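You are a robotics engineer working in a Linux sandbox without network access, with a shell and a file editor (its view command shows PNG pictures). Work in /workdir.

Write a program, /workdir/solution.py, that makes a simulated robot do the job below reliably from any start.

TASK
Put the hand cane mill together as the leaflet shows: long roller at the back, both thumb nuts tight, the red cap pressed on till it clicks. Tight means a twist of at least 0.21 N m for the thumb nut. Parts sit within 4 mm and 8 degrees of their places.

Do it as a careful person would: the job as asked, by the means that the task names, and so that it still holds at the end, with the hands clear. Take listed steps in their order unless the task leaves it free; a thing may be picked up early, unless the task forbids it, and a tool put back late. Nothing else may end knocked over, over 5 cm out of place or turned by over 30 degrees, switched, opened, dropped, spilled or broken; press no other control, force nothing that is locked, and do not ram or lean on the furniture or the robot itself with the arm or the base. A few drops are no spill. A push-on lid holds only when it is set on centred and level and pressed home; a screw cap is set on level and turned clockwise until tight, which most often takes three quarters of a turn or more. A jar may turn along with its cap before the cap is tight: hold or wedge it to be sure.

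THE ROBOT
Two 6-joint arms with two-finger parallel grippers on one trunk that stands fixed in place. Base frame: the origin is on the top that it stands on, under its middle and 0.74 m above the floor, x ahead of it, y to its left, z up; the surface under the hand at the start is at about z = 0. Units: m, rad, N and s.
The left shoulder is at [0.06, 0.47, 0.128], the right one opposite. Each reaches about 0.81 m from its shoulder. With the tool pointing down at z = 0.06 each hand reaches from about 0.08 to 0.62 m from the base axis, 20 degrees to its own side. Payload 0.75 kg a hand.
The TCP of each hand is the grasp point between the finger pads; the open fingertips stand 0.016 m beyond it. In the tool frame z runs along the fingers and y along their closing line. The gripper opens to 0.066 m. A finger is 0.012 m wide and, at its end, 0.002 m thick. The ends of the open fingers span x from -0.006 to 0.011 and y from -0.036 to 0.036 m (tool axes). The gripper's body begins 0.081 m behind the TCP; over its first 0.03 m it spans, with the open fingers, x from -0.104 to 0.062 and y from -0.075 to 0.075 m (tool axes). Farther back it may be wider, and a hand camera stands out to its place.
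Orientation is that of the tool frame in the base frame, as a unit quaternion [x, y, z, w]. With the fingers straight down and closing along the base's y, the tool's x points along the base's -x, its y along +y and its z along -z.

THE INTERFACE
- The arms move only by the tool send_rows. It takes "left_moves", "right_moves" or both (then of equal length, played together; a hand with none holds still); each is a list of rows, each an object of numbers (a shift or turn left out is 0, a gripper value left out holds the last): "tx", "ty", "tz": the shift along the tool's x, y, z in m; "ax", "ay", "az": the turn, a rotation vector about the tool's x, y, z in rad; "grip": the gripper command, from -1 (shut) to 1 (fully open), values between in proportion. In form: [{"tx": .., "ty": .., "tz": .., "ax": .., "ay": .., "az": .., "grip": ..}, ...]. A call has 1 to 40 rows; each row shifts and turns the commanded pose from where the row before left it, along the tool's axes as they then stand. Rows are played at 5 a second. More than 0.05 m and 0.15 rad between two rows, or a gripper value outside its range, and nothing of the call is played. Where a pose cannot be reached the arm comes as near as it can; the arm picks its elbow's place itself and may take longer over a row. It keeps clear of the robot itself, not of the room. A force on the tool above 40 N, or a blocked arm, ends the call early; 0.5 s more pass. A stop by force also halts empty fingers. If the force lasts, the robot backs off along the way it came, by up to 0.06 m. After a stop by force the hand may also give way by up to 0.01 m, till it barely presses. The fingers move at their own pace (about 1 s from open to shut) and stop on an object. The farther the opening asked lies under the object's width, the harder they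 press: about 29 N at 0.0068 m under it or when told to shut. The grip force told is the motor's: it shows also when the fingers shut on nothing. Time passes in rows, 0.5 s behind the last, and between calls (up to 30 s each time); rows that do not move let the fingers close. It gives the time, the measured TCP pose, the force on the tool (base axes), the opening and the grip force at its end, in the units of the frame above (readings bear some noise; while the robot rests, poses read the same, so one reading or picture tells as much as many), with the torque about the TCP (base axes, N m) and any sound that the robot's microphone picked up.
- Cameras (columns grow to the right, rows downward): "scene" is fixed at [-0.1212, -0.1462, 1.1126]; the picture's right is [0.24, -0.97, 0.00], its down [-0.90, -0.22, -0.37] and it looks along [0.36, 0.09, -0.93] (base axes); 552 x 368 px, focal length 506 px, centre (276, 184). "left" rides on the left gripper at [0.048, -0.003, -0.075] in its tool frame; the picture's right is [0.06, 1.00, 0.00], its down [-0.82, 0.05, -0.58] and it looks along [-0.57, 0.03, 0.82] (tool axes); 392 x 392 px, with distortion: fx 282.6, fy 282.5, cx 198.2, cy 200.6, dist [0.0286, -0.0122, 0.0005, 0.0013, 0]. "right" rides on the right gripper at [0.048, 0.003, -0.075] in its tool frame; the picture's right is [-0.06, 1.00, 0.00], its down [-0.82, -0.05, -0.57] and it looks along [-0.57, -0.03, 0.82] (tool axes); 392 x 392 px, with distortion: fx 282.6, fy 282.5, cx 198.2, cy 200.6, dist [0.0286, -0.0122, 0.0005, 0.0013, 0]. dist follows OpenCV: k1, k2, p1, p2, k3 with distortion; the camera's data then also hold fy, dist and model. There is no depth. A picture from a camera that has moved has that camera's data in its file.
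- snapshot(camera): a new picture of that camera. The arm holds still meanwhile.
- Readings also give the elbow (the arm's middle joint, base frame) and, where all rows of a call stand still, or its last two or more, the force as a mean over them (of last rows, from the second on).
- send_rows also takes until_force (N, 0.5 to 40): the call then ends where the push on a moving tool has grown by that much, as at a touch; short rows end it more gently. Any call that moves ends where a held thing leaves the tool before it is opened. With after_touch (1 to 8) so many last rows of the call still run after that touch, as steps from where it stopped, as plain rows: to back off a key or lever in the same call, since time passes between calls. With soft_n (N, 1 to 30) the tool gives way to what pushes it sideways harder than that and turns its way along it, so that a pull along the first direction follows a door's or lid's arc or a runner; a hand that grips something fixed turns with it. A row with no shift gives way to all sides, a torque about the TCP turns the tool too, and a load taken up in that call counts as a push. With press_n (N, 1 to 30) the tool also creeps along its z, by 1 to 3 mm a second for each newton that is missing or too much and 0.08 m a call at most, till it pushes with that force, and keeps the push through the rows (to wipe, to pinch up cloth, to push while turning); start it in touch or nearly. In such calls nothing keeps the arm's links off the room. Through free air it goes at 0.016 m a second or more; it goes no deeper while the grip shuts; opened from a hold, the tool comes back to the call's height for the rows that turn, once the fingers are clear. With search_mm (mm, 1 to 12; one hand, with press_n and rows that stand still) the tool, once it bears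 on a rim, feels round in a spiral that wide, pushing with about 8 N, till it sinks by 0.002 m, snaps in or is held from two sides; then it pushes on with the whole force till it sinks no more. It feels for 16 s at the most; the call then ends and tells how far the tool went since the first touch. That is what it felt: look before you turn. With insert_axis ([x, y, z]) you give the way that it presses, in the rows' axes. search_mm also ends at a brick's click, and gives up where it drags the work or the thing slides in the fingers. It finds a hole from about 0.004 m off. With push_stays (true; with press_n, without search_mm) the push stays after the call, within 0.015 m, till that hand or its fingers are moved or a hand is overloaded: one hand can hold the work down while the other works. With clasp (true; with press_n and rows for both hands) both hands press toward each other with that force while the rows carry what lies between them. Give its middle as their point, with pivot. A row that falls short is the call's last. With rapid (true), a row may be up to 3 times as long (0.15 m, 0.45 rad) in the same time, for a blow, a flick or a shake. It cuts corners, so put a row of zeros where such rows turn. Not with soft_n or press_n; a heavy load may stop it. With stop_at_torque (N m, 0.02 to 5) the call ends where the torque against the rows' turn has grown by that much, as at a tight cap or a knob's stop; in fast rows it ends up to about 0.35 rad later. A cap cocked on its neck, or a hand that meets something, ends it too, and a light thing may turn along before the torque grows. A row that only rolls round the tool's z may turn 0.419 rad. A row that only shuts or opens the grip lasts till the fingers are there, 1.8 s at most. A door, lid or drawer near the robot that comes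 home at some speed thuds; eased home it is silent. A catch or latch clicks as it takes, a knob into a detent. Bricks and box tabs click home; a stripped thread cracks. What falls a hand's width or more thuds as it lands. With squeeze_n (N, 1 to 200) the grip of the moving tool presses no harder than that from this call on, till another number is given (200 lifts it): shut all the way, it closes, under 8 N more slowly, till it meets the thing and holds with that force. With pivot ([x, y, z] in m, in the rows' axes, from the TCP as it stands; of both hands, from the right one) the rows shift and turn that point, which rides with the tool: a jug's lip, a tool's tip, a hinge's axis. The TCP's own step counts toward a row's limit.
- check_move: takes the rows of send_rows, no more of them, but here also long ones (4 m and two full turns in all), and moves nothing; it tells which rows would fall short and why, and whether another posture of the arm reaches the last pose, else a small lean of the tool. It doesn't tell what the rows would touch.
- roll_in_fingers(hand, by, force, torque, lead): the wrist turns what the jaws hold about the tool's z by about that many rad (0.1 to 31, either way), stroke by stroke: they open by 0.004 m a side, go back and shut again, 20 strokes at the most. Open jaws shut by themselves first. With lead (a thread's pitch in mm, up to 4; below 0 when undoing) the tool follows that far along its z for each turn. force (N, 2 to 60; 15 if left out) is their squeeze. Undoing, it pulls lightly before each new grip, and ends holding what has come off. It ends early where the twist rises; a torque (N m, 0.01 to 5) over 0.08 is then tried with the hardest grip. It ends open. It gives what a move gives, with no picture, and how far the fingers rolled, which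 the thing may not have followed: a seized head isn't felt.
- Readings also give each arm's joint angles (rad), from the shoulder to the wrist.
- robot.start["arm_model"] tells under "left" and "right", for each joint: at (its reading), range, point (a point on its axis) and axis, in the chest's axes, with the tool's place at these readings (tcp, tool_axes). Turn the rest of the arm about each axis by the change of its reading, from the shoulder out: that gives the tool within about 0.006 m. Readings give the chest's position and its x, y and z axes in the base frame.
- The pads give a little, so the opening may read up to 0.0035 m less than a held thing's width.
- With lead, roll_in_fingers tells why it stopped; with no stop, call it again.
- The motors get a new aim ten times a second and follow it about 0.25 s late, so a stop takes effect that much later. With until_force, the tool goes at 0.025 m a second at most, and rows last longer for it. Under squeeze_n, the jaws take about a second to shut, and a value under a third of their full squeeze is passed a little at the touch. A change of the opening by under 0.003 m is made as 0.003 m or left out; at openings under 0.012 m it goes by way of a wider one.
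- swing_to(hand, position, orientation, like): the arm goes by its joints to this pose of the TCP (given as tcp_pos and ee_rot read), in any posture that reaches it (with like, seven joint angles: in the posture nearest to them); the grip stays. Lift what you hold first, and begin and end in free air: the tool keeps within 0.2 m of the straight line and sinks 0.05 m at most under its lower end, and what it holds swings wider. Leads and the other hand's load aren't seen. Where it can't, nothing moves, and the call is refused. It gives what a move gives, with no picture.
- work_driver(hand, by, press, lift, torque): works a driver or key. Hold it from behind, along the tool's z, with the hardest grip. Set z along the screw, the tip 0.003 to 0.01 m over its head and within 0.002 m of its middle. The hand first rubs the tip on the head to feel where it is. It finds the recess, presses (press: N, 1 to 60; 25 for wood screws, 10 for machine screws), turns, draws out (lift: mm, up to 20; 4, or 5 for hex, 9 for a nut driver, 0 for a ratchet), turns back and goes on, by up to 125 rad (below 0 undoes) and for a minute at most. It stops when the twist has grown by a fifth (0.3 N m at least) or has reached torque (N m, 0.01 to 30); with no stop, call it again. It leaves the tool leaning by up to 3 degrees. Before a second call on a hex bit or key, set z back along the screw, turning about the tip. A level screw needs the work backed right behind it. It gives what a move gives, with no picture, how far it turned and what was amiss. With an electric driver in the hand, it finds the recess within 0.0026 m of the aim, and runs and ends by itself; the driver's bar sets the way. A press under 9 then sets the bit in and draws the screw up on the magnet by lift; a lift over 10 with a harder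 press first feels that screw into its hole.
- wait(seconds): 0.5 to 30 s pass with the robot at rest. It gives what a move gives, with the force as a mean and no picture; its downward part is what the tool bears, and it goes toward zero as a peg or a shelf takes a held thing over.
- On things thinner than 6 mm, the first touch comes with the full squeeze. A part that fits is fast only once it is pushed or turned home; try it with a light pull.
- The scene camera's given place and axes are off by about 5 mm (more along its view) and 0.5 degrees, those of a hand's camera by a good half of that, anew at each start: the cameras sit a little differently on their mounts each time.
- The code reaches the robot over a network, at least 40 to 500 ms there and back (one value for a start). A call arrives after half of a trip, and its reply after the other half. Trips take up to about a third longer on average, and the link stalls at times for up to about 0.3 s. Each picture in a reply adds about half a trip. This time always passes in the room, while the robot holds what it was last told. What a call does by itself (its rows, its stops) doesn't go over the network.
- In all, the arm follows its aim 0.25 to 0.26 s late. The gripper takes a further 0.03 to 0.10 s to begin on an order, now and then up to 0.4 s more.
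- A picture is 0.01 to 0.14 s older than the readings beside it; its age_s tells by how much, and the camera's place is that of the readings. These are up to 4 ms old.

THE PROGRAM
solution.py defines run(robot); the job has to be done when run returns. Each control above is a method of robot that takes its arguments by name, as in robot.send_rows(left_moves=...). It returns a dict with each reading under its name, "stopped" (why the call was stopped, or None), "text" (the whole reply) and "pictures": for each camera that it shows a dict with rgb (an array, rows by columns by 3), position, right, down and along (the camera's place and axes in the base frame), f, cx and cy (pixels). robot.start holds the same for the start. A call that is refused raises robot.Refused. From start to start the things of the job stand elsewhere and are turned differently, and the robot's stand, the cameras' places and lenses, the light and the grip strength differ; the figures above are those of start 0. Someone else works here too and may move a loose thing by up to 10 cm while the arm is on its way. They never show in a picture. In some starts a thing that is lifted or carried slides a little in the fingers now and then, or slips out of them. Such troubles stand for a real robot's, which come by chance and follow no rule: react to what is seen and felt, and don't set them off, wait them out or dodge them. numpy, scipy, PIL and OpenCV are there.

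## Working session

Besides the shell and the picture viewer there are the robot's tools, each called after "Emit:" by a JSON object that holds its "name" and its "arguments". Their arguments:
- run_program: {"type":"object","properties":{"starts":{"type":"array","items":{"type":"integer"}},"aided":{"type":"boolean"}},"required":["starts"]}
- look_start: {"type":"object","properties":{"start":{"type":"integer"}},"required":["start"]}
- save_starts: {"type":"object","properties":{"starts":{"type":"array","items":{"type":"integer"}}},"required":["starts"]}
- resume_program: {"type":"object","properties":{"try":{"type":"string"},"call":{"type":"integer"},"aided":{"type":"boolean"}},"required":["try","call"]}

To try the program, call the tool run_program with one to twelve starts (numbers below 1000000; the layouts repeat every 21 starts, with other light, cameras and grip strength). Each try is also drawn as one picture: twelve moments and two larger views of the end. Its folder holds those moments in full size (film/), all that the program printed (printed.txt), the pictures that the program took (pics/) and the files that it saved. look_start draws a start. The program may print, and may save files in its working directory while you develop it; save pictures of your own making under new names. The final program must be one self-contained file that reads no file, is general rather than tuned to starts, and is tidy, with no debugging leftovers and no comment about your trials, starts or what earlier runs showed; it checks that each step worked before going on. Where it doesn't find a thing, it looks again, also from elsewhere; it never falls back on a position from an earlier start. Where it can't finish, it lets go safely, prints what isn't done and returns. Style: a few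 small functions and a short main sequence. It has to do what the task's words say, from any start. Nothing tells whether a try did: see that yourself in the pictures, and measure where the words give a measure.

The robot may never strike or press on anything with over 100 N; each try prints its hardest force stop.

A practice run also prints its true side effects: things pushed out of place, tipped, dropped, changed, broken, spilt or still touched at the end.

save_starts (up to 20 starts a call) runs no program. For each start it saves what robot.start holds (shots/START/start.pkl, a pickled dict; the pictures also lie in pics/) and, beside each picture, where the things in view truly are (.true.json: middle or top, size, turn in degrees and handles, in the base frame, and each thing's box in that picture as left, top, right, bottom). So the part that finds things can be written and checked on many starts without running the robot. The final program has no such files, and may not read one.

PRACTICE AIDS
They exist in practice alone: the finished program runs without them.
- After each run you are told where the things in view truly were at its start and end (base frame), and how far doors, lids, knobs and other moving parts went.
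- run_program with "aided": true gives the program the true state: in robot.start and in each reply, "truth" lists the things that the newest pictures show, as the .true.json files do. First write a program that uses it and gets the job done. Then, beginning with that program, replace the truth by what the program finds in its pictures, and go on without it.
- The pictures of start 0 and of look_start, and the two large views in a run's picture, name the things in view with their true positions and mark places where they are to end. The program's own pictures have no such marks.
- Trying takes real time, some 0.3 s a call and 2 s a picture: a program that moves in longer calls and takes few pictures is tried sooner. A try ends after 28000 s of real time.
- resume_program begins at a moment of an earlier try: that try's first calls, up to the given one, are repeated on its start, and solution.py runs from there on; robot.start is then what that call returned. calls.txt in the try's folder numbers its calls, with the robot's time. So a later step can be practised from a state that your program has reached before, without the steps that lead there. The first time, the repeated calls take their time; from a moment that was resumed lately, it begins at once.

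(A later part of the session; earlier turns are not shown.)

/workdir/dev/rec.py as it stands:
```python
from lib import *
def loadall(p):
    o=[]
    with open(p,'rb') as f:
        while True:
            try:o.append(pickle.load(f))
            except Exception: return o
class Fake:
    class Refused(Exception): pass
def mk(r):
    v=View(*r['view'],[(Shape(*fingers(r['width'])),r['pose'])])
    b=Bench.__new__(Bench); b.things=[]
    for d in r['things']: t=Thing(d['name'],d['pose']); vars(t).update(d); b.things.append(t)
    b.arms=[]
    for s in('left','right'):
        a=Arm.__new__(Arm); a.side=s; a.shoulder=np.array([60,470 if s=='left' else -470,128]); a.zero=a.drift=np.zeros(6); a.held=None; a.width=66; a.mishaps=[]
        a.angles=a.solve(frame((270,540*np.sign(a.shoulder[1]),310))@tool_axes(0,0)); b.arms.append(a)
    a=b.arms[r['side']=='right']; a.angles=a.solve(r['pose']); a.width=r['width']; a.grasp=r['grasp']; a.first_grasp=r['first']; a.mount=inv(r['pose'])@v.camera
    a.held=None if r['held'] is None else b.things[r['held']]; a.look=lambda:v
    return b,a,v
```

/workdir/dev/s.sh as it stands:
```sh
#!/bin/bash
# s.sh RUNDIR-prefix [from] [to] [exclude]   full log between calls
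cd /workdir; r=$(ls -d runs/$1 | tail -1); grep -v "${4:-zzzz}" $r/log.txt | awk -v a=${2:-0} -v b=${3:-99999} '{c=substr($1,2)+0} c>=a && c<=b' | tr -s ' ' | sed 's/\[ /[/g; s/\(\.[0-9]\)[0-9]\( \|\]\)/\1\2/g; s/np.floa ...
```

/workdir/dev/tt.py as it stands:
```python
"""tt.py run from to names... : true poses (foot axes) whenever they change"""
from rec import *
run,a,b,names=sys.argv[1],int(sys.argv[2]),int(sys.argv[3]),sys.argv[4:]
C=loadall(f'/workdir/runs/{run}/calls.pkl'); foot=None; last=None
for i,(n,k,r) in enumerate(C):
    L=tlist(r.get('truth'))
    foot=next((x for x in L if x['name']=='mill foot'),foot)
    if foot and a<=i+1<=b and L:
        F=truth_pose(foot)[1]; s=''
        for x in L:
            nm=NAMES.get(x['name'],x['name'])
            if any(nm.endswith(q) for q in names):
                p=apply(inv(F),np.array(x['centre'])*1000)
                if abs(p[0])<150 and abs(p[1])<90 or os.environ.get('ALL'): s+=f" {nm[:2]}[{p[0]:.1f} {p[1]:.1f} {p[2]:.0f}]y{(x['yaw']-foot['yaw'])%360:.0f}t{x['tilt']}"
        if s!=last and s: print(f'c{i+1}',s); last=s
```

```bash
cd /workdir; n=$(grep "===== cap" runs/041_start36/log.txt | head -1 | cut -d' ' -f1 | tr -d c); W=130 dev/s.sh 041_start36 $n 9999 'MILL\|SIGHT' | awk '/ at /{k++; if(k%3) next} {print}' | head -120; cd dev;  python3 tt.py 041_start36 $n 9999 cap crank | cut -c1-120
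```

```text
c1133 #235 RESULT crank 0.8 [1.3 0.8 -0.4 -0.4 -2. 0.5] [([-0.9, 61.1, 164.0], 90, 5)]
c1133 #235 ===== cap t2336 cpu185
c1133 #235 PLAN cap left 10.9 lean 12 [208. 421.9 8.5 ]
c1144 #238 miss [-0.9 0.8 0.2 -0.2 -0.0 0.0]
c1147 #238 LOAD cap 0.9 [1.0 -0.0 -1.9 0.0 1.1 0.0] 20.7
c1150 #240 LOAD cap 1.0 [0.1 -0.0 -0.1 -0.0 0.4 0.0] 20.7
c1150 #241 SEEN [1.2 -0.0 25.7 -0.2 0.3 0.2]
c1153 #242 LOAD cap 0.9 [0.0 0.0 -0.1 -0.0 -0.1 -0.0] 20.7
c1153 #243 SEEN [-1.6 -0.0 15.1 -0.3 -0.3 0.1]
c1154 #243 at [-1.2 -0.4 14.9] F [4.3 -6.2 1.1] strain 0.0 0 
c1157 #243 at [-0.4 -0.4 14.3] F [2.3 -4.8 1.8] strain 3.6 2.9 
c1160 #243 at [-0.5 -0.0 10.3] F [2.1 -4.9 2. ] strain 3.3 2.4 
c1163 #243 at [-0.6 -0.3 9. ] F [1.4 -5. 2.6] strain 5.9 4.4 
c1164 #243 stirred 1.2
c1166 #243 at [-0.8 -0.8 8.6] F [2.3 -4.6 6.5] strain 7.5 2.1 
c1167 #243 stirred 1.8
c1169 #243 at [-0.6 -0.8 8.5] F [2.2 -4.1 6.9] strain 8.0 2.2 
c1170 #243 stirred 2.4
c1172 #243 at [-1.2 -0.0 8.2] F [0.1 -2.6 5.4] strain 6.2 1.9 
c1174 #244 LOAD cap 0.9 [-0.2 0.0 0.7 -0.0 4.6 0.0] 20.7
c1174 #245 SEEN [-1.3 0.0 7.1 0.0 3.0 -0.1]
c1174 #245 PECK cap [0. 0.] IN [-1.2 0.0 7.1] 
c1177 #247 RESULT cap 1.0 [-1.8 0.3 9.1 0.0 -0.4 0.5] []
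c1177 #247 TROUBLE the cap does not sit in its place
c1177 #247 ===== cap t2425 cpu187
c1177 #247 PLAN cap left 8.5 lean 0 [265.5 67.1 166.8]
c1187 #250 miss [-0.0 0.6 -0.6 -0.0 0.1 -0.0]
c1190 #250 LOAD cap 0.6 [-0.3 -0.0 1.1 0.1 -0.0 0.0] 20.4
c1192 #252 LOAD cap 0.6 [0.1 0.0 -0.1 0.0 -0.1 -0.0] 20.4
c1192 #253 SEEN [0.3 1.0 21.0 0.3 0.1 -0.2]
c1194 #253 at [-1.2 -0.5 18.3] F [3.6 -6.2 3.8] strain 0.0 0 
c1196 #253 stirred 1.2
c1197 #253 at [-0.7 -1.3 18.2] F [-0.3 -2.6 3.8] strain 3.2 3.2 
c1199 #253 stirred 1.8
c1201 #254 LOAD cap 0.7 [1.3 -0.0 0.1 -0.1 -0.9 -0.0] 20.4
c1201 #255 SEEN [-1.5 2.5 13.2 -1.3 -1.9 -0.0]
c1201 #255 at [-1.4 2.5 13.2] F [0.8 -2.6 2.7] strain -inf 0 
c1204 #255 at [-1.0 0.5 10.9] F [-2. 1.6 3.6] strain 3.4 1.0 
c1207 #255 stirred 1.2
c1207 #255 at [-1.1 -0.6 8.9 ] F [-1.6 0.7 6.5] strain 5.3 0 
c1209 #255 stirred 1.8
c1210 #255 stirred 2.4
c1210 #255 at [-0.9 -0.8 8.6] F [-1.1 1.5 8.9] strain 7.7 0 
c1211 #255 stirred 3
c1213 #256 LOAD cap 0.6 [0.0 0. -0.2 0.0 1.8 -0.0] 20.4
c1213 #257 SEEN [-0.7 -0.3 8.9 -0.3 -1.5 -0.4]
c1213 #257 PECK cap [0. 0.] stuck [-0.6 -0.3 8.9] 
c1214 #257 at [0.0 -0.4 17.1] F [0.8 -2.3 7.7] strain -inf 0 
c1216 #258 alt 0.1 0.8 [0.1 -0.0 5.2 -0.1 27.5 0.1]
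c1216 #258 LOAD cap 0.8 [-1.2 0.0 4.9 -0.1 27.3 0.1] 20.4
c1216 #259 SEEN [-0.7 0.4 11.3 22.9 13.5 -0.3]
c1218 #259 at [-1.0 0.7 8.2] F [1.2 -2.2 6.8] strain 5.5 0.9 
c1220 #260 LOAD cap 0.9 [0.1 0.0 -0.1 -0.0 -0.7 0.0] 20.4
c1220 #261 SEEN [-0.3 0.1 8.1 22.4 13.2 -0.3]
c1220 #261 PECK cap [0. 0.] IN [-0.3 0.2 8.1] 
c1223 #263 RESULT cap 1.0 [-2.1 1.5 5.9 -0.0 -0.2 -0.3] []
c1223 #263 TROUBLE the cap does not sit in its place
c1223 #263 ===== cap t2508 cpu189
c1223 #263 PLAN cap left 9.0 lean 0 [264.9 68.7 165.5]
c1233 #266 miss [0.2 -0.0 -1.8 0.0 0.0 0.0]
c1236 #266 LOAD cap 0.9 [-0.8 -0.2 0.9 0.0 -0.4 -0.1] 20.4
c1238 #268 LOAD cap 0.9 [0.0 0.0 -0.0 -0.0 0.0 0.0] 20.4
c1238 #269 SEEN [0.2 0.3 25.2 0.3 -0.1 -0.0]
c1240 #269 at [-0.0 -0.1 17.2] F [2.6 -5.6 1.2] strain 0.0 0 
c1242 #270 LOAD cap 0.9 [-0.0 -0. 0.0 -0.0 -0.0 -0.0] 20.4
c1242 #271 SEEN [-0.0 -0.2 16.9 0.3 -0.6 -0.0]
c1244 #271 at [-0.1 0.1 13.5] F [2.7 -4.5 1.7] strain 0.0 0 
c1247 #271 at [0.0 0.7 9.6] F [2.9 -4.9 1.4] strain -0.3 0 
c1250 #271 at [0.0 0.3 8.6] F [3.1 -4. 4.4] strain 5.1 2.4 
c1252 #271 stirred 1.2
c1253 #271 at [0.0 0.3 8.6] F [2.2 -3.5 6.1] strain 5.3 0.9 
c1255 #271 stirred 1.8
c1256 #271 at [-0.4 0.7 8.5] F [0.8 0.2 4.5] strain 3.9 1.1 
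c1259 #271 stirred 2.4
c1259 #271 at [0.7 0.1 8.5] F [1.1 -0.4 5.9] strain 4.2 0 
c1261 #271 stirred 3
c1262 #271 at [0.3 0.7 8.5] F [0.4 0.4 8.1] strain 7.6 1.2 
c1263 #272 LOAD cap 0.9 [0.2 0.0 -0.0 0.0 0.4 0.0] 20.4
c1263 #273 SEEN [0.2 0.8 8.4 -0.8 -1.1 0.0]
c1263 #273 PECK cap [0. 0.] IN [0.2 0.8 8.4] 
c1266 #275 RESULT cap 1.0 [-0.2 1.6 7.9 -0.2 -0.1 0.2] []
c1266 #275 TROUBLE the cap does not sit in its place
c1266 #275 ===== cap t2581 cpu191
c1266 #275 PLAN cap left 9.4 lean 0 [267.1 69.2 165.5]
c1276 #278 miss [0.9 -0.8 0.5 0.2 0.0 -0.0]
c1279 #278 LOAD cap 0.9 [-0.3 -0.2 1.1 0. -0.6 -0.1] 20.4
c1281 #280 LOAD cap 0.9 [0. 0.0 -0.0 0.0 0.3 -0.0] 20.4
c1281 #281 SEEN [-0.6 0.7 21.8 0.5 -0.1 -0.3]
c1284 #282 LOAD cap 0.9 [-0.0 -0.0 0.0 -0.0 0.1 0.0] 20.4
c1284 #283 SEEN [0.6 0.5 16.0 -0.4 -0.1 0.0]
c1285 #283 at [1. 0.6 15.6] F [3.5 -6.9 2.3] strain 0.0 0 
c1288 #283 at [0.9 0.5 13.1] F [3.4 -5.7 0.2] strain -1.3 0.8 
c1291 #283 at [-0.0 0.7 9.4] F [2.4 -3.8 1. ] strain -0.9 0.4 
c1294 #283 at [0.6 0.3 8.6] F [4.3 -5.4 4.2] strain 4.8 2.9 
c1296 #283 stirred 1.2
c1297 #283 at [0.6 0.5 8.7] F [1.1 -1.3 3.5] strain 2.4 1.2 
c1300 #283 stirred 1.8
c1300 #283 at [0.6 0.3 8.7] F [0.6 -0.7 3.8] strain 1.5 0 
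c1303 #283 at [0.4 0.2 8.7] F [0.5 1.9 5. ] strain 6.0 3.3 
c1304 #283 stirred 2.4
c1306 #283 at [0.5 0.1 8.4] F [1.3 0.6 8.8] strain 8.7 2.2 
c1308 #284 LOAD cap 0.9 [0.3 0.0 -0.1 0.0 -0.0 -0.0] 20.4
c1308 #285 SEEN [1.3 0.5 8.8 -2.2 -0.1 0.0]
c1308 #285 PECK cap [0. 0.] stuck [1.3 0.6 8.8 ] 
c1311 #286 LOAD cap 0.9 [0.0 0.0 0.0 0.0 0.5 -0.0] 20.4
c1311 #287 SEEN [1.1 0.8 12.2 0.7 -0.2 0.1]
c1311 #287 at [1.2 0.9 12.2] F [0.7 0.5 2.4] strain -inf 0 
c1314 #287 at [1.6 0.6 9.2] F [1.3 -0.7 8.4] strain 3.3 2.2 
c1316 #287 stirred 1.2
c1317 #287 at [1.5 0.6 8.8] F [1.8 -0.1 9.1] strain 2.9 1.1 
c1319 #287 stirred 1.8
c1320 #287 at [1.6 0.5 8.5 ] F [1.9 -2. 11.7] strain 5.1 0.7 
c1322 #287 ROBOT send_rows heard: snap
c1322 #287 stirred 2.4
c1323 #287 at [1.8 1.1 7.5] F [1.1 2. 10.9] strain 4.7 1.1 
c1326 #287 at [1.9 0.9 7.4] F [0. 3.5 14.8] strain 11.8 4.3 
c1327 #288 LOAD cap 0.9 [-0.2 -0.0 -0.1 -0. -1.2 0.0] 20.4
c1327 #289 SEEN [1.2 1.9 7.8 -1.5 -0.1 0.1]
c1327 #289 PECK cap [0. 0.] IN [1.3 1.9 7.7] 
c1330 #291 RESULT cap 1.0 [1.2 2.8 6.7 -0.3 0.0 -0.5] []
c1133  cr[-0.9 61.1 164]y90t5
c1152  cr[-1.2 62.1 164]y90t5
c1154  cr[-1.2 62.1 163]y90t5
c1156  cr[-1.4 63.0 163]y90t5
c1164  cr[-0.2 62.3 163]y90t4
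c1166  cr[0.8 62.6 163]y90t4
c1167  cr[-0.2 62.3 163]y90t4
c1170  cr[0.0 61.4 163]y90t4
c1171  cr[-0.2 62.3 163]y90t4
c1175  cr[0.0 61.4 163]y90t4
c1194  cr[-0.2 62.3 163]y90t4
c1195  cr[0.8 62.6 163]y90t4
c1196  cr[-0.2 62.3 163]y90t4
c1199  cr[-1.2 62.1 164]y90t4
c1202  cr[-0.2 62.3 163]y90t4
c1203  cr[0.8 62.6 163]y90t4
c1205  cr[0.8 62.6 163]y91t4
c1206  cr[1.7 62.9 163]y91t4
c1207  cr[1.7 62.9 163]y91t5
c1210  cr[2.7 63.1 163]y91t5
c1211  cr[1.5 63.8 163]y91t5
c1214  cr[-0.9 61.1 163]y91t4
c1217  cr[-0.2 62.3 163]y91t4
c1218  cr[-0.2 62.3 163]y92t5
c1219  cr[0.5 63.6 163]y92t5
c1221  cr[-0.9 61.1 163]y92t4
c1243  cr[0.0 61.4 163]y93t4
c1252  cr[-0.2 62.3 163]y93t4
c1253  cr[0.0 61.4 163]y93t4
c1254  cr[-0.2 62.3 163]y93t4
c1255  cr[0.0 61.4 163]y92t4
c1259  cr[0.8 62.6 163]y92t4
c1261  cr[0.0 61.4 163]y92t4
c1262  cr[1.0 61.6 163]y92t4
c1264  cr[0.0 61.4 163]y92t4
c1277  cr[0.8 62.6 163]y92t4
c1278  cr[0.0 61.4 163]y92t4
c1286  cr[1.0 61.6 163]y92t4
c1287  cr[1.0 61.6 164]y92t4
c1289  cr[1.3 60.7 164]y92t3
c1290  cr[0.3 60.4 164]y92t3
c1292  cr[0.0 61.4 164]y92t4
c1293  cr[0.0 61.4 164]y93t4
c1295  cr[0.0 61.4 163]y93t4
c1304  cr[0.3 60.4 164]y93t4
c1306  cr[0.0 61.4 163]y93t4
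c1316  cr[0.0 61.4 164]y93t4
c1317  cr[0.3 60.4 164]y93t4
c1318  cr[0.0 61.4 164]y93t4
c1319  cr[0.0 61.4 163]y92t4
c1320  cr[0.0 61.4 164]y92t4
c1321  cr[1.0 61.6 164]y92t4
c1322  cr[2.2 60.9 164]y90t2
c1323  cr[1.3 60.7 164]y90t2
c1325  cr[1.3 60.7 164]y91t2
c1328  cr[0.3 60.4 164]y91t2
c1339  cr[1.3 60.7 164]y91t2
c1340  cr[-0.7 60.2 163]y90t4
c1353  cr[0.0 61.4 163]y90t4
c1354  cr[-1.2 62.1 163]y90t4
c1356  cr[-1.2 62.1 163]y91t4
c1357  cr[-1.2 62.1 163]y91t5
c1358  cr[-2.1 61.8 163]y92t4
c1359  cr[-2.4 62.8 163]y92t4
c1360  cr[-2.4 62.8 163]y93t5
c1361  cr[-3.6 63.5 163]y93t5
c1365  cr[-3.4 62.5 163]y93t5
c1369  cr[-2.1 61.8 163]y93t4
c1377  cr[-0.2 62.3 164]y92t2
c1378  cr[-1.2 62.1 164]y92t2
c1379  cr[-1.9 60.9 164]y92t2
```

```bash
cd /workdir; ls; ls src dev; wc -l src/*; cat src/k_job.py
```

```text
dev
pics
runs
shots
solution.py
src
start0
dev:
M.pkl
__pycache__
an1.py
an10.py
an11.py
an12.py
an13.py
an14.py
an15.py
an2.py
an20.py
an21.py
an22.py
an23.py
an3.py
an30.py
an4.py
an40.py
an41.py
an42.py
an43.py
an5.py
an6.py
an7.py
an8.py
an9.py
base.py
br.py
build.py
chk.pkl
cl.py
cmp.py
d.sh
dims.py
dry.py
dry2.py
dry3.py
dry4.py
dry5.py
e2.py
ed.py
exp_bush.py
exp_nut.py
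exp_plate.py
fing.pkl
footcal.py
footcal2.py
footcal3.py
fr.py
grips.py
jt.py
jt2.py
kin.py
l.sh
lay.py
lib.py
lib_old.py
m1.py
m2.py
m3.py
meas.py
mont.py
piv.py
piv2.py
piv3.py
piv4.py
plantest.py
plot.py
proto.py
proto2.py
rec.py
resume.txt
s.sh
s2_bush.pkl
s2_cal.pkl
s2_plate.pkl
s2_roll.pkl
s2_spacer.pkl
sq.py
steps.txt
stiff.py
stub.sh
studs.py
sv.py
t1.py
t10.py
t11.py
t12.py
t13.py
t14.py
t15.py
t16.py
t17.py
t18.py
t19.py
t2.py
t20.py
t21.py
t22.py
t23.py
t3.py
t30.py
t4.py
t5.py
t6.py
t7.py
t8.py
t9.py
tt.py
vis.py

src:
a_geometry.py
b_shapes.py
c_parts.py
d_vision.py
e_arm.py
f_bench.py
g_finding.py
h_explore.py
i_plan.py
j_hands.py
k_job.py
   83 src/a_geometry.py
  166 src/b_shapes.py
   90 src/c_parts.py
  184 src/d_vision.py
  219 src/e_arm.py
  188 src/f_bench.py
  192 src/g_finding.py
  173 src/h_explore.py
  135 src/i_plan.py
  311 src/j_hands.py
  269 src/k_job.py
 2010 total


# ---------------------------------------------------------------- putting parts on

THREAD_PITCH = 1.25
FREE_RUN = 28
TIGHT = 0.36
JOURNALS = 10.6
ROCKS = [(0, 0), (-3, 1), (-3, -1), (3, 1), (3, -1), (0, 1.5), (0, -1.5)]


def leave(bench, arm, place, proud=0):
    """Lets the load go, and checks that it sits in its place, or at most so much over it."""
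    thing = let_go(arm)
    view = arm.look()
    check_mill(bench, arm, view, 10)
    seat = above(bench.foot.pose @ place, proud / 2)
    found = refit(view, thing.shape, seat, 8, (1.5, 1.5, 2 + proud / 2, .02, .02, .06), bench.standing(thing))
    thing.pose, miss = found.pose, gap(seat, found.pose)
    log('RESULT', thing.name, round(found.quality, 2), miss / UNITS, tr(thing.name))
    if found.quality < 0.25 or norm(miss[:3]) > 3.5 + proud / 2 or norm(miss[3:5]) > (5 + proud) * DEG:
        raise Trouble('the %s does not sit in its place' % thing.name)
    return thing


def slip_on(bench, arm, place, ledges):
    insert(bench, arm, place, ledges)
    return leave(bench, arm, place)


def rock_on(bench, arm, place, ledges):
    """Lowers the plate over the studs; where it catches on the three journals, tilts it to meet them one by one."""
    insert(bench, arm, place, ledges, depth=JOURNALS + 5)
    for rock in ROCKS * 3:
        seat = bench.foot.pose @ place
        low, high = np.sort(apply(inv(seat) @ arm.load, [(x, 0, 0) for x, _ in STUDS])[:, 2])
        if high < 4:
            return leave(bench, arm, place)
        log('ROCK', rock, round(low, 1), round(high, 1), tr('short roller'), tr('long roller'))
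        seat, height = (seat @ frame(turn=np.radians([*rock, 0])), JOURNALS + 4) if low > 4 else (seat, min(high, JOURNALS + 4))
        hover(arm, frame((*astray(arm, seat)[:2], height)) @ seat)
        lower(arm, seat, [JOURNALS, 6], 1.8)
        watch(bench, arm, place)
    raise Trouble('the plate does not go down')


def wrist_range(bench, arm):
    """The wrist's angles between which the hand can roll where it is."""
    obstacles = bench.obstacles(arm)

    def free(angle):
        angles = np.r_[arm.joints[:5], angle]
        return clearance(arm.bodies(angles)[:1], obstacles) > 3 and arm.base_room(angles) > 0

    return [[arm.angles[5], *itertools.takewhile(free, np.linspace(arm.angles[5], end, 30))][-1] for end in (-2.75, 2.75)]


def grip_anew(arm, angle, sink):
    """Lets the nut go, rolls back to a wrist angle, and holds it again, lightly."""
    arm.grip(opening(arm.held, 9))
    arm.send([arm.aim @ frame((0, 0, sink))])
    arm.roll(angle - arm.angles[5], 0.41)
    arm.grip(opening(arm.held, -4))


def tighten(arm):
    """Turns on in small steps till the twist is well over what is asked for; False if it stays low."""
    arm.grip(0)
    twists = []
    while len(twists) < 14 and max(twists, default=0) < TIGHT:
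        arm.roll(0.05, 0.1)
        twists.append(arm.twist)
    log('TIGHTEN', np.array(twists))
    return np.median(twists[-3:]) > TIGHT - 0.08


def screw_on(bench, arm, place, ledges):
    """Sets a nut on its stud, runs it down in strokes of the wrist, slowly toward the end, and tightens it."""
    insert(bench, arm, place, ledges, depth=11.5)
    (first, last), turned = wrist_range(bench, arm), 0
    log('RANGE', first, last)
    arm.rezero()
    arm.send([arm.aim @ frame((0, 0, 3))])
    while turned < 2 * FREE_RUN and last - first > 1:
        fast, before = turned < FREE_RUN - 1, arm.angles[5]
        free = arm.roll(min(last - before, FREE_RUN - turned if fast else np.inf), 0.41 if fast else 0.1, stop_at_torque=0.15)
        stroke = arm.angles[5] - before
        turned += stroke
        log('  stroke', round(turned, 1), free, arm.twist, arm.force, tr('nut'))
        if free or last - arm.angles[5] < 0.7:
            grip_anew(arm, first, stroke * THREAD_PITCH / (2 * np.pi))
        if not free and tighten(arm):
            if turned < FREE_RUN / 2:
                print('A nut is tight before it is down on the plate.')
            return let_go(arm)
    raise Trouble('the nut does not get tight')


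def plan_press(bench, thing, top):
    """The handiest arm and tool pose for putting the ends of the shut fingers on a point of a thing."""
    obstacles = bench.standing(thing) + FIXTURES
    poses = [frame(top) @ tool_axes(heading * DEG, lean) @ frame((-3.2 - 4 * np.sign(lean), 0, -FINGER[0][4]))
             for heading in range(0, 360, 15) for lean in LEANS]
    return min(itertools.product(bench.arms, poses), key=lambda pair: effort(pair[0], [pair[1]], 22, 0, obstacles))


def press_on(bench, arm, place, ledges):
    """Sets the cap on its pin, and presses on it with shut fingers till it clicks."""
    clicks = sum(arm.clicks for arm in bench.arms)
    insert(bench, arm, place, ledges, depth=8.5)
    cap = leave(bench, arm, place, proud=6)
    arm, pose = plan_press(bench, cap, apply(bench.foot.pose @ place, (0, 0, cap.shape.height + 2)))
    touch = inv(bench.foot.pose) @ pose
    bench.park(bench.other(arm))
    arm.grip(0)
    bench.travel(arm, above(pose, 20))
    for newtons in (18, 24, 28, 30):
        check_mill(bench, arm, arm.look(), 20)
        arm.move(above(bench.foot.pose @ touch, 9), 4)
        arm.move(bench.foot.pose @ touch, 2, free=False)
        arm.press(newtons)
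        arm.move(above(arm.pose, 22), 4, free=False)
        log('  cap', tr('cap'))
        if sum(arm.clicks for arm in bench.arms) > clicks:
            return cap
    raise Trouble('the cap does not click')


# ---------------------------------------------------------------- the job

# Where a kind of part goes on the foot, the heights over that at which it may catch, its turns, and how it is put on.
Step = namedtuple('Step', 'name spots height ledges turns put', defaults=(None, slip_on))
STEPS = [Step('cup', [CUP_SEAT], 16, [14]),
         Step('bush', BEARINGS, 16.5, [13.5]),
         Step('short roller', BEARINGS[1:], 21, [57.4, 18], range(15, 360, 30)),
         Step('long roller', BEARINGS[:1], 21, [57.4, 18], range(0, 360, 90)),
         Step('spacer', STUDS, 30, [91]),
         Step('plate', [(0, PLATE_Y)], 99, [62, 50.5, 26, 22], [0], rock_on),
         Step('nut', STUDS, 107, [14], put=screw_on),
         Step('drive gear', BEARINGS[:1], 109.7, [51.3, 39.8], range(0, 360, 90)),
         Step('gear', BEARINGS[1:], 109.7, [15.3], range(15, 360, 30)),
         Step('crank', BEARINGS[:1], 133.7, [27.3, 15.8], [0]),
         Step('cap', BEARINGS[:1], 150, [12.5], put=press_on)]


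def fitted_at(bench, names, place):
    """The part with one of the names that has been put on the foot over or under a place, if any."""
    return next((thing for thing in bench.things if thing.fitted and thing.name in names
                 and norm((inv(bench.foot.pose) @ thing.pose - place)[:2, 3]) < 10), None)


def empty_places(bench, step):
    places = [frame((*spot, step.height)) for spot in step.spots]
    return [place for place in places if not fitted_at(bench, [step.name], place)]


def seats_for(bench, step, thing):
    """The poses that a thing may take on the mill; a gear's square hole has to match its roller's square."""
    for place in empty_places(bench, step):
        base = bench.foot.pose @ place
        for seat in [base @ spin(turn * DEG) for turn in step.turns] if step.turns else upright(thing, base):
            if step.name != 'gear' or abs(wrap(yaw_of(inv(fitted_at(bench, ROLLERS, place).pose) @ seat), np.pi / 2)) < 15 * DEG:
                yield seat


def outlook(bench, arm, goal):
    """The pose, level with a goal and as near to it as can be, from which the mill shows well past the load."""
    back, mill, obstacles = unit(goal[:3, 0] * [1, 1, 0]), bench.mill(), bench.obstacles(arm)

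    def merit(pose):
        if pose is not goal and not (arm.reaches(pose, 0.03) and clearance(arm.bodies(arm.solve(pose)), obstacles) > 8):
            return -np.inf
        view = arm.view(bench.robot.start['pictures'][arm.side], pose)
        return min(250, len(view.edges(mill, bench.foot.pose, [(arm.held.shape, pose @ arm.grasp)])[0])) - norm(pose - goal)

    shifts = [*np.outer((-70, -40, 40, 70, 100, 130), back), *np.outer((-70, -45, 45, 70), np.cross(back, (0, 0, 1)))]
    return max([goal] + [frame(shift) @ goal for shift in shifts], key=merit)


def carry_over(bench, arm, place, rise):
    """Brings the load over its place, by way of a pose from which the mill shows if it doesn't from there."""
    goal = above(bench.foot.pose @ place, rise) @ inv(arm.grasp)
    stop = outlook(bench, arm, goal)
    if stop is not goal:
        log('OUTLOOK', (stop - goal)[:2, 3])
        bench.travel(arm, stop)
        watch(bench, arm, place, 20)
    bench.travel(arm, above(bench.foot.pose @ place, rise) @ inv(arm.grasp))
    watch(bench, arm, place, 20)


def fit_part(bench, step):
    """Puts one part of a step on the mill; one that is on the foot but not in its place comes first."""
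    things = bench.loose(step.name)
    amiss = [thing for thing in things if bench.foot.shape.distance(apply(inv(bench.foot.pose), [thing.middle]) * [1, 1, 0])[0] < 5]
    plan = fetch(bench, amiss or things, Goal(partial(seats_for, bench, step), step.ledges[0] + 15, step.put is screw_on))
    arm, place = plan.arm, inv(bench.foot.pose) @ plan.seat
    carry_over(bench, arm, place, step.ledges[0] + 12)
    thing = step.put(bench, arm, place, step.ledges)
    thing.pose, thing.fitted = bench.foot.pose @ place, True


def recover(bench):
    """Finds what has been lost, and empties the hands."""
    for arm in bench.arms:
        if arm.held:
            arm.grip(0)
        if arm.held and not arm.holding:
            arm.held.pose, arm.held.lost = frame(arm.load[:3, 3] * [1, 1, 0]), True
            arm.held = None
            bench.lift(arm, 165)
            arm.grip(OPEN)
    for thing in [thing for thing in bench.things if thing.lost]:
        look_again(bench, thing)
    for arm in bench.arms:
        if arm.held:
            put_aside(bench, arm)


def carry_out(bench, step):
    """Puts all parts of a step on the mill; after trouble it starts afresh, and rather in another posture."""
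    for arm in bench.arms:
        arm.mishaps.clear()
    for _ in range(len(step.spots) + 7):
        try:
            recover(bench)
            log('=====', step.name, checkpoint(bench))
            fit_part(bench, step)
        except (Trouble, bench.robot.Refused) as trouble:
            print('Trouble with the %s: %s.' % (step.name, trouble))
            log('TROUBLE', trouble)
            for arm in bench.arms:
                arm.mishaps.append(arm.pose)
        if not empty_places(bench, step):
            return
    raise Lost('the %s is not in its place' % step.name)


def release(arm):
    """Lowers the load till it stands on whatever is under it, and lets it go."""
    seat = resting(arm.held.shape, arm.load, apply(arm.load, arm.held.shape.core) * [1, 1, 0])
    with suppress(Trouble):
        lower(arm, seat, [], np.inf)
    let_go(arm)


def withdraw(bench):
    """Sets down what a hand still holds, and takes both hands clear."""
    for arm in bench.arms:
        for action in (partial(put_aside, bench), release):
            with suppress(Trouble, bench.robot.Refused):
                if arm.held:
                    action(arm)
    for arm in bench.arms:
        with suppress(Trouble, bench.robot.Refused):
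            bench.park(arm)


def run(robot):
    bench, steps = Bench(robot), list(STEPS)
    try:
        explore(bench)
        while steps:
            carry_out(bench, steps[0])
            steps.pop(0)
        print('The mill is put together.')
    except (Lost, Trouble, robot.Refused) as trouble:
        print('Stopped: %s. Not done: %s.' % (trouble, ', '.join(step.name for step in steps)))
    withdraw(bench)
```

```bash
cd /workdir; cat src/j_hands.py
```

```text
# ---------------------------------------------------------------- looking closely

def square_hole(top):
    return Shape(rod((13, 0), (13, top), cue=UNSEEN), rod((1, 0), (1, 1)), marks=[(square(10.5, top), DARK)])


def square_end(top):
    corners = [(np.array([corner, corner * [1, 1, 0] + [0, 0, 88]]), ANY) for corner in square(10, top - 1)]
    return Shape(Solid(np.r_[square(9.9, 87), square(9.9, top - 1), square(8, top)]), marks=[(square(9, top), ANY), *corners])


# The turns to try, as step and end in degrees: first for a part's outline, then for its square alone.
UNSURE_TURNS = {'plate': (180, 360), 'gear': (10, 30), 'drive gear': (10, 30)}
SQUARES = {'gear': (square_hole(15), 30), 'drive gear': (square_hole(24), 30),
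           'short roller': (square_end(104), 5), 'long roller': (square_end(128.5), 5)}
SLIDES = np.array([nudge((x, 0, z, 0, swing * DEG, 0)) for x in range(-5, 6) for z in np.arange(-4.5, 17, 1.5)
                   for swing in np.arange(-6, 6.1, 1.5)])


def sight(bench, arm, thing, span, sigma):
    """Corrects a loose thing's pose from a new picture; the first one also settles which way it is turned."""
    view, screens, unsure = arm.look(), bench.standing(thing), not (thing.known or thing.swings)
    guesses = turns(thing.pose, *UNSURE_TURNS[thing.name]) if unsure and thing.name in UNSURE_TURNS else [thing.pose]
    found = max((refit(view, thing.shape, guess, span, sigma, screens) for guess in guesses), key=lambda found: found.quality)
    log('SIGHT', thing.name, round(found.quality, 2), found.count, found.pose[:3, 3] - thing.pose[:3, 3])
    if found.quality < (0.3 if thing.name in ROLLERS else 0.36):
        thing.give_up()
    thing.pose, thing.known = found.pose, True
    if unsure and thing.name in SQUARES:
        shape, step = SQUARES[thing.name]
        log('SQUARE', np.array([evidence([view], shape, pose, screens) for pose in turns(thing.pose, step, 90)]).round(1))
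        thing.pose = max(turns(thing.pose, step, 90), key=lambda pose: evidence([view], shape, pose, screens))


def check_load(bench, arm, view):
    """Corrects where the thing sits in the fingers, in which it may slide and swing. False if that doesn't show."""
    thing, pad, screens = arm.held, arm.pose @ frame(PAD), bench.standing()
    if not arm.holding:
        raise Trouble('the %s left the fingers' % thing.name)

    def refine(guess, swing=0):
        start = pad @ frame(turn=(0, swing * DEG, 0)) @ inv(pad) @ guess
        return fit([view], thing.shape, guess, (1.2, .3, 1.2, .01, .1 if arm.bumped else .03, .03), pad, start, (4, 3, 2, 2), screens)

    def merit(other):
        change = gap(pad, other.pose @ inv(found.pose) @ pad)
        return other.quality - 0.003 * norm(change[:3]) - 0.005 * min(30, norm(change[3:]) / DEG)

    found = refine(arm.pose @ arm.first_grasp)
    if arm.bumped:
        other = max((refine(arm.pose @ arm.first_grasp, swing) for swing in (-7, 7)), key=merit)
        found = other if other.quality > found.quality + 0.03 else found
    for good, swings in ((0.6, range(-26, 27, 13)), (0.45, range(-91, 92, 13))):
        if found.quality < good:
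            hinges = [pad @ frame(turn=(0, swing * DEG, 0)) for swing in swings]
            other = max((refine(guess) for hinge in hinges for guess in search(
                view, thing.shape, hinge @ inv(pad) @ arm.load, hinge @ SLIDES @ inv(hinge), 3, screens)), key=merit)
            log('  alt', round(found.quality, 2), round(other.quality, 2), gap(pad, other.pose @ inv(found.pose) @ pad) / UNITS)
            if merit(other) > found.quality + 0.06:
                found, arm.first_grasp = other, inv(arm.pose) @ other.pose
    log('LOAD', thing.name, round(found.quality, 2), gap(pad, found.pose @ inv(arm.load) @ pad) / UNITS, round(arm.width, 1))
    arm.grasp = inv(arm.pose) @ found.pose
    return found.quality > 0.38


def check_mill(bench, arm, view, span):
    """Corrects where the mill stands, if enough of it shows."""
    screens = [(thing.shape, arm.load if thing is arm.held else thing.pose) for thing in bench.things
               if not thing.fitted and thing is not bench.foot]
    found = refit(view, bench.mill(), bench.foot.pose, span, (2, 2, 1.5, .008, .008, .008), screens)
    log('MILL', round(found.quality, 2), found.count, gap(bench.foot.pose, found.pose) / UNITS)
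    if found.count > 80:
        if found.quality < 0.3:
            bench.foot.give_up()
        bench.move_mill(found.pose)


def astray(arm, seat):
    """How far the load is from a seat, along the base's axes."""
    return (arm.load - seat)[:3, 3]


def watch(bench, arm, place, span=10):
    """Looks at the load and at the mill, and tells how far the load is from its place."""
    view = arm.look()
    check_mill(bench, arm, view, span)
    shown, end = check_load(bench, arm, view), bench.foot.pose @ place @ inv(arm.grasp)
    log('SEEN', gap(bench.foot.pose @ place, arm.load) / UNITS)
    if not (shown and arm.reaches(end) and clearance(arm.bodies(arm.solve(end))[:3], bench.standing() + FIXTURES) > -2):
        raise Trouble('the %s has shifted too far in the fingers' % arm.held.name)
    return astray(arm, bench.foot.pose @ place)


# ---------------------------------------------------------------- taking

def approach(bench, plan, goal):
    """Brings an open hand over the thing, and plans anew if that turns out to stand otherwise than was thought."""
    for _ in range(4):
        arm, thing = plan.arm, plan.thing
        log('PLAN', thing.name, arm.side, round(plan.cost, 1), 'lean', round(180 - tilt_of(plan.grasp) / DEG), thing.middle)
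        before = thing.pose
        bench.park(bench.other(arm))
        arm.grip(opening(thing, 34))
        bench.travel(arm, above(thing.pose @ plan.grip, 50))
        sight(bench, arm, thing, 25, (6, 6, 1.5, .012, .012, .1))
        if norm(thing.pose[:3, 3] - before[:3, 3]) < 10 and norm(gap(before, thing.pose)[3:]) < 5 * DEG:
            return plan
        plan = plan_move(bench, thing, goal)
        if not plan.arm:
            break
    raise Trouble('no way to take the %s to its place' % thing.name)


def close_on(bench, plan):
    """Lowers the fingers round the thing, checking where it is on the way, and shuts them."""
    arm, thing = plan.arm, plan.thing
    arm.grip(opening(thing, 14))
    clear = min(40, thing.top - apply(thing.pose @ plan.grip, PAD)[2] + 11)
    for height, pace, sigma in ((clear, 10, 2), (0, 4, 1)):
        arm.move(above(thing.pose @ plan.grip, height), pace)
        sight(bench, arm, thing, 8, (sigma, sigma, 1.2, .007, .007, .04))
    for tries_left in (2, 1, 0):
        miss = gap(frame(PAD), inv(arm.pose) @ thing.pose @ plan.grip @ frame(PAD))
        if norm(miss[:3]) < 1.3 or not tries_left:
            break
        arm.move(thing.pose @ plan.grip, 2)
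    log('miss', miss / UNITS)
    if norm(miss[:3]) > 4.5:
        raise Trouble('the fingers do not get round the %s' % thing.name)
    miss *= [1, 0, 1, 0, 1, not thing.hold.flats]
    arm.held, arm.grasp = thing, frame(PAD) @ nudge(miss) @ frame(-PAD) @ plan.grasp
    arm.first_grasp, arm.bumped = arm.grasp, False
    arm.grip(0)


def lift_clear(bench, arm):
    """Raises the hand straight up till its load is well free of everything."""
    rise = next((rise for rise in range(0, 150, 10)
                 if clearance([(arm.held.shape, above(arm.load, rise))], bench.standing()) > 0), 0)
    arm.move(above(arm.pose, rise + 35), 6, free=False)


def take(bench, plan, goal):
    """Picks a thing up; a roller that lies swings upright between the fingers. Returns the plan that was followed."""
    plan = approach(bench, plan, goal)
    arm, thing = plan.arm, plan.thing
    close_on(bench, plan)
    if thing.swings:
        arc = [hinged(thing, plan.grasp, part) for part in np.linspace(0, 1, 10)]
        arm.grip(0, newtons=6)
        arm.follow([angles for a, b in zip(arc, arc[1:]) for angles in arm.line(b, a)], 5, free=False)
        arm.grip(0)
    lift_clear(bench, arm)
    check_load(bench, arm, arm.look())
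    if thing.name in ROLLERS and arm.width > thing.hold.width + 1:
        raise Trouble('the fingers hold the roller by its corners')
    return plan


# ---------------------------------------------------------------- placing

STIRS = 1.2, 1.8, 2.4, 3
PECKS = np.r_[np.zeros((2, 2)), circle(1.5, 0, sides=4)[[0, 2, 1, 3], :2]]


def steered(arm, shift, turn):
    """The tool's pose once the wrist alone, whose joints stick least, has shifted the load sideways and turned it."""
    wrist = apply(arm.pose, -LINKS[5])
    x, y, z = arm.load[:3, 3] - wrist
    return frame(wrist, ((turn * x - shift[1]) / z, (shift[0] + turn * y) / z, turn)) @ frame(-wrist) @ arm.pose


def hover(arm, pose):
    """Brings the load to a pose from a little over it, so that the joints are set for going on down."""
    goal = pose @ inv(arm.grasp)
    arm.follow(arm.line(above(goal, 2.5)) + arm.line(goal, above(goal, 2.5)), 3, not arm.bumped)


def sink(arm, seat, step, steer):
    """Lowers the load by a step, steering it over the seat if asked to. Tells by how much it fell short."""
    miss = astray(arm, seat)[:2]
    goal = steered(arm, -0.7 * miss * (norm(miss) > 0.6), 0.7 * yaw_of(seat @ inv(arm.load))) if steer else arm.pose
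    arm.creep([above(goal, -step)], 3)
    return (arm.pose - goal)[2, 3] + step


def stir(arm, radius):
    """Moves the load round a small circle, twisting it to and fro."""
    ring, twist = circle(radius, 0, sides=8)[:, :2], min(0.03, 0.6 / arm.held.shape.radius) * 2 / radius
    arm.creep([steered(arm, (x, y), twist * x * y) for x, y in (*ring, ring[0], (0, 0))], 1.3)
    arm.bumped = True


def lower(arm, seat, ledges, depth, end=-6, mouth=np.inf):
    """Lowers the load to a height over its seat; False if it comes to stand before that.

    Down to the mouth it is steered. Near ledges and under depth it goes in short steps; over depth it is stirred where it catches.
    """
    lag, ease, stirs, caught = 0, np.inf, 0, np.inf
    while (height := astray(arm, seat)[2]) > end:
        log('  at', astray(arm, seat), 'F', arm.force, 'strain', round(arm.force[2] - ease + lag, 1), round(lag, 1), true_of(arm))
        if arm.force[2] - ease + lag < (5.5 if height > depth else 9):
            step = np.clip(height - max([depth] + [ledge + 2.5 for ledge in ledges if ledge < height + 3.5]), 1.1, 8)
            lag = max(0, lag + sink(arm, seat, step, height > mouth - 1.5))
            if ease == np.inf or step > 3 and lag < 2:
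                lag, ease = 0, arm.force[2]
            continue
        stirs, caught = stirs * (height > caught - 3), height
        if height < depth or stirs == len(STIRS):
            return False
        stir(arm, STIRS[stirs])
        log('  stirred', STIRS[stirs])
        lag, stirs = 0, stirs + 1
    return True


def insert(bench, arm, place, ledges, depth=4):
    """Works the load down to within depth of its place on the foot, or till it clicks; the last ledge is the mouth."""
    at, clicks = np.array([0, 0, ledges[0]]), arm.clicks
    for aside in PECKS:
        aimed, guided = frame((*aside, 0)) @ place, at[2] + 9 < ledges[-1]
        hover(arm, frame(at * [guided, guided, 1] + [0, 0, 7]) @ bench.foot.pose @ aimed)
        if lower(arm, bench.foot.pose @ aimed, ledges, depth, ledges[-1] + 4, ledges[-1]):
            watch(bench, arm, place)
            lower(arm, bench.foot.pose @ aimed, ledges, depth, mouth=ledges[-1])
        at = watch(bench, arm, place)
        log('PECK', arm.held.name, aside, 'IN' if at[2] < depth else 'stuck', at, true_of(arm))
        if at[2] < depth or arm.clicks > clicks:
            return
    raise Trouble('the %s does not go in' % arm.held.name)


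def let_go(arm):
    """Opens the fingers and draws them up past the thing, which it returns."""
    thing, pose = arm.held, arm.load
    arm.grip(opening(thing, 8))
    thing.pose, thing.known, arm.held = pose, False, None
    arm.move(above(arm.pose, min(45, thing.top - arm.lowest + 15)), 5, free=False)
    return thing


def set_down(bench, arm, seat):
    """Puts the load on the table."""
    bench.travel(arm, above(seat, 16) @ inv(arm.grasp))
    check_load(bench, arm, arm.look())
    arm.move(above(seat, 9) @ inv(arm.grasp), 3)
    lower(arm, seat, [], 12, mouth=3)
    thing = let_go(arm)
    sight(bench, arm, thing, 15, (3, 3, 2, .02, .02, .05))


def put_aside(bench, arm):
    """Sets the load down on the free spot that is easiest to get to: upright if it can, else as it hangs."""
    lift_clear(bench, arm)
    check_load(bench, arm, arm.look())
    thing, obstacles, spots = arm.held, bench.standing() + FIXTURES, free_spots(bench, arm.held)[:20]
    for attitude in (np.eye(4), arm.load):
        seats = [resting(thing.shape, spin(turn * DEG) @ attitude, spot) for spot in spots for turn in range(0, 360, 30)]
        plan = cheapest(Plan(effort(arm, [above(seat, 7) @ inv(arm.grasp)], 40, opening(thing, 8), obstacles), seat=seat)
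                        for seat in roomy(bench, thing, seats))
        if plan.cost < np.inf:
            bench.park(bench.other(arm))
            return set_down(bench, arm, plan.seat)
    raise Trouble('no room to put the %s down' % thing.name)


def shift(bench, thing, goal):
    """Moves a loose thing to a goal on the table."""
    log('SHIFT', thing.name, thing.middle)
    plan = plan_move(bench, thing, goal)
    if not plan.arm:
        raise Trouble('no way to move the %s' % thing.name)
    plan = take(bench, plan, goal)
    set_down(bench, plan.arm, plan.seat)


def make_room(bench, thing):
    """Moves the neighbour that is most in the way of taking a thing, if there is one; True if so."""
    neighbours = [other for other in bench.loose() if other is not thing and norm(other.middle - thing.middle) < 150]
    costs = [cheapest(takings(bench, thing, other)).cost for other in neighbours]
    if not neighbours or min(costs) + 6 >= cheapest(takings(bench, thing)).cost:
        return False
    neighbour = neighbours[np.argmin(costs)]
    shift(bench, neighbour, on_table(bench, [spot for spot in free_spots(bench, neighbour) if norm(spot - thing.middle) > 130][:6]))
    return True


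def hand_over(bench, thing, goal, limit):
    """Stands a thing where it is easier to take on, or first lays it down where it can be stood up; True if it can."""
    spots = free_spots(bench, thing)
    stop = stopover(bench, thing, [on_table(bench, [spot]) for spot in spots[:12]], goal, limit - 3)
    if not stop and limit == np.inf and (thing.upturned or thing.lying and not thing.swings):
        stops = [on_its_side(bench, spot, turn * DEG) for spot in spots[:5] for turn in range(0, 360, 45)]
        stop = stopover(bench, thing, stops, on_table(bench, spots[:3]), limit)
    if stop:
        shift(bench, thing, stop)
    return bool(stop)


def fetch(bench, things, goal):
    """Takes the handiest of some things, after moving it or a neighbour if that is needed. Returns the plan."""
    for _ in range(5):
        plan = cheapest(plan_move(bench, thing, goal) for thing in things)
        if plan.cost < 20 or not (make_room(bench, plan.thing) or hand_over(bench, plan.thing, goal, plan.cost)):
            if plan.arm:
                return take(bench, plan, goal)
            break
    plan.thing.lost = True
    raise Trouble('no way to take the %s to its place' % plan.thing.name)
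```

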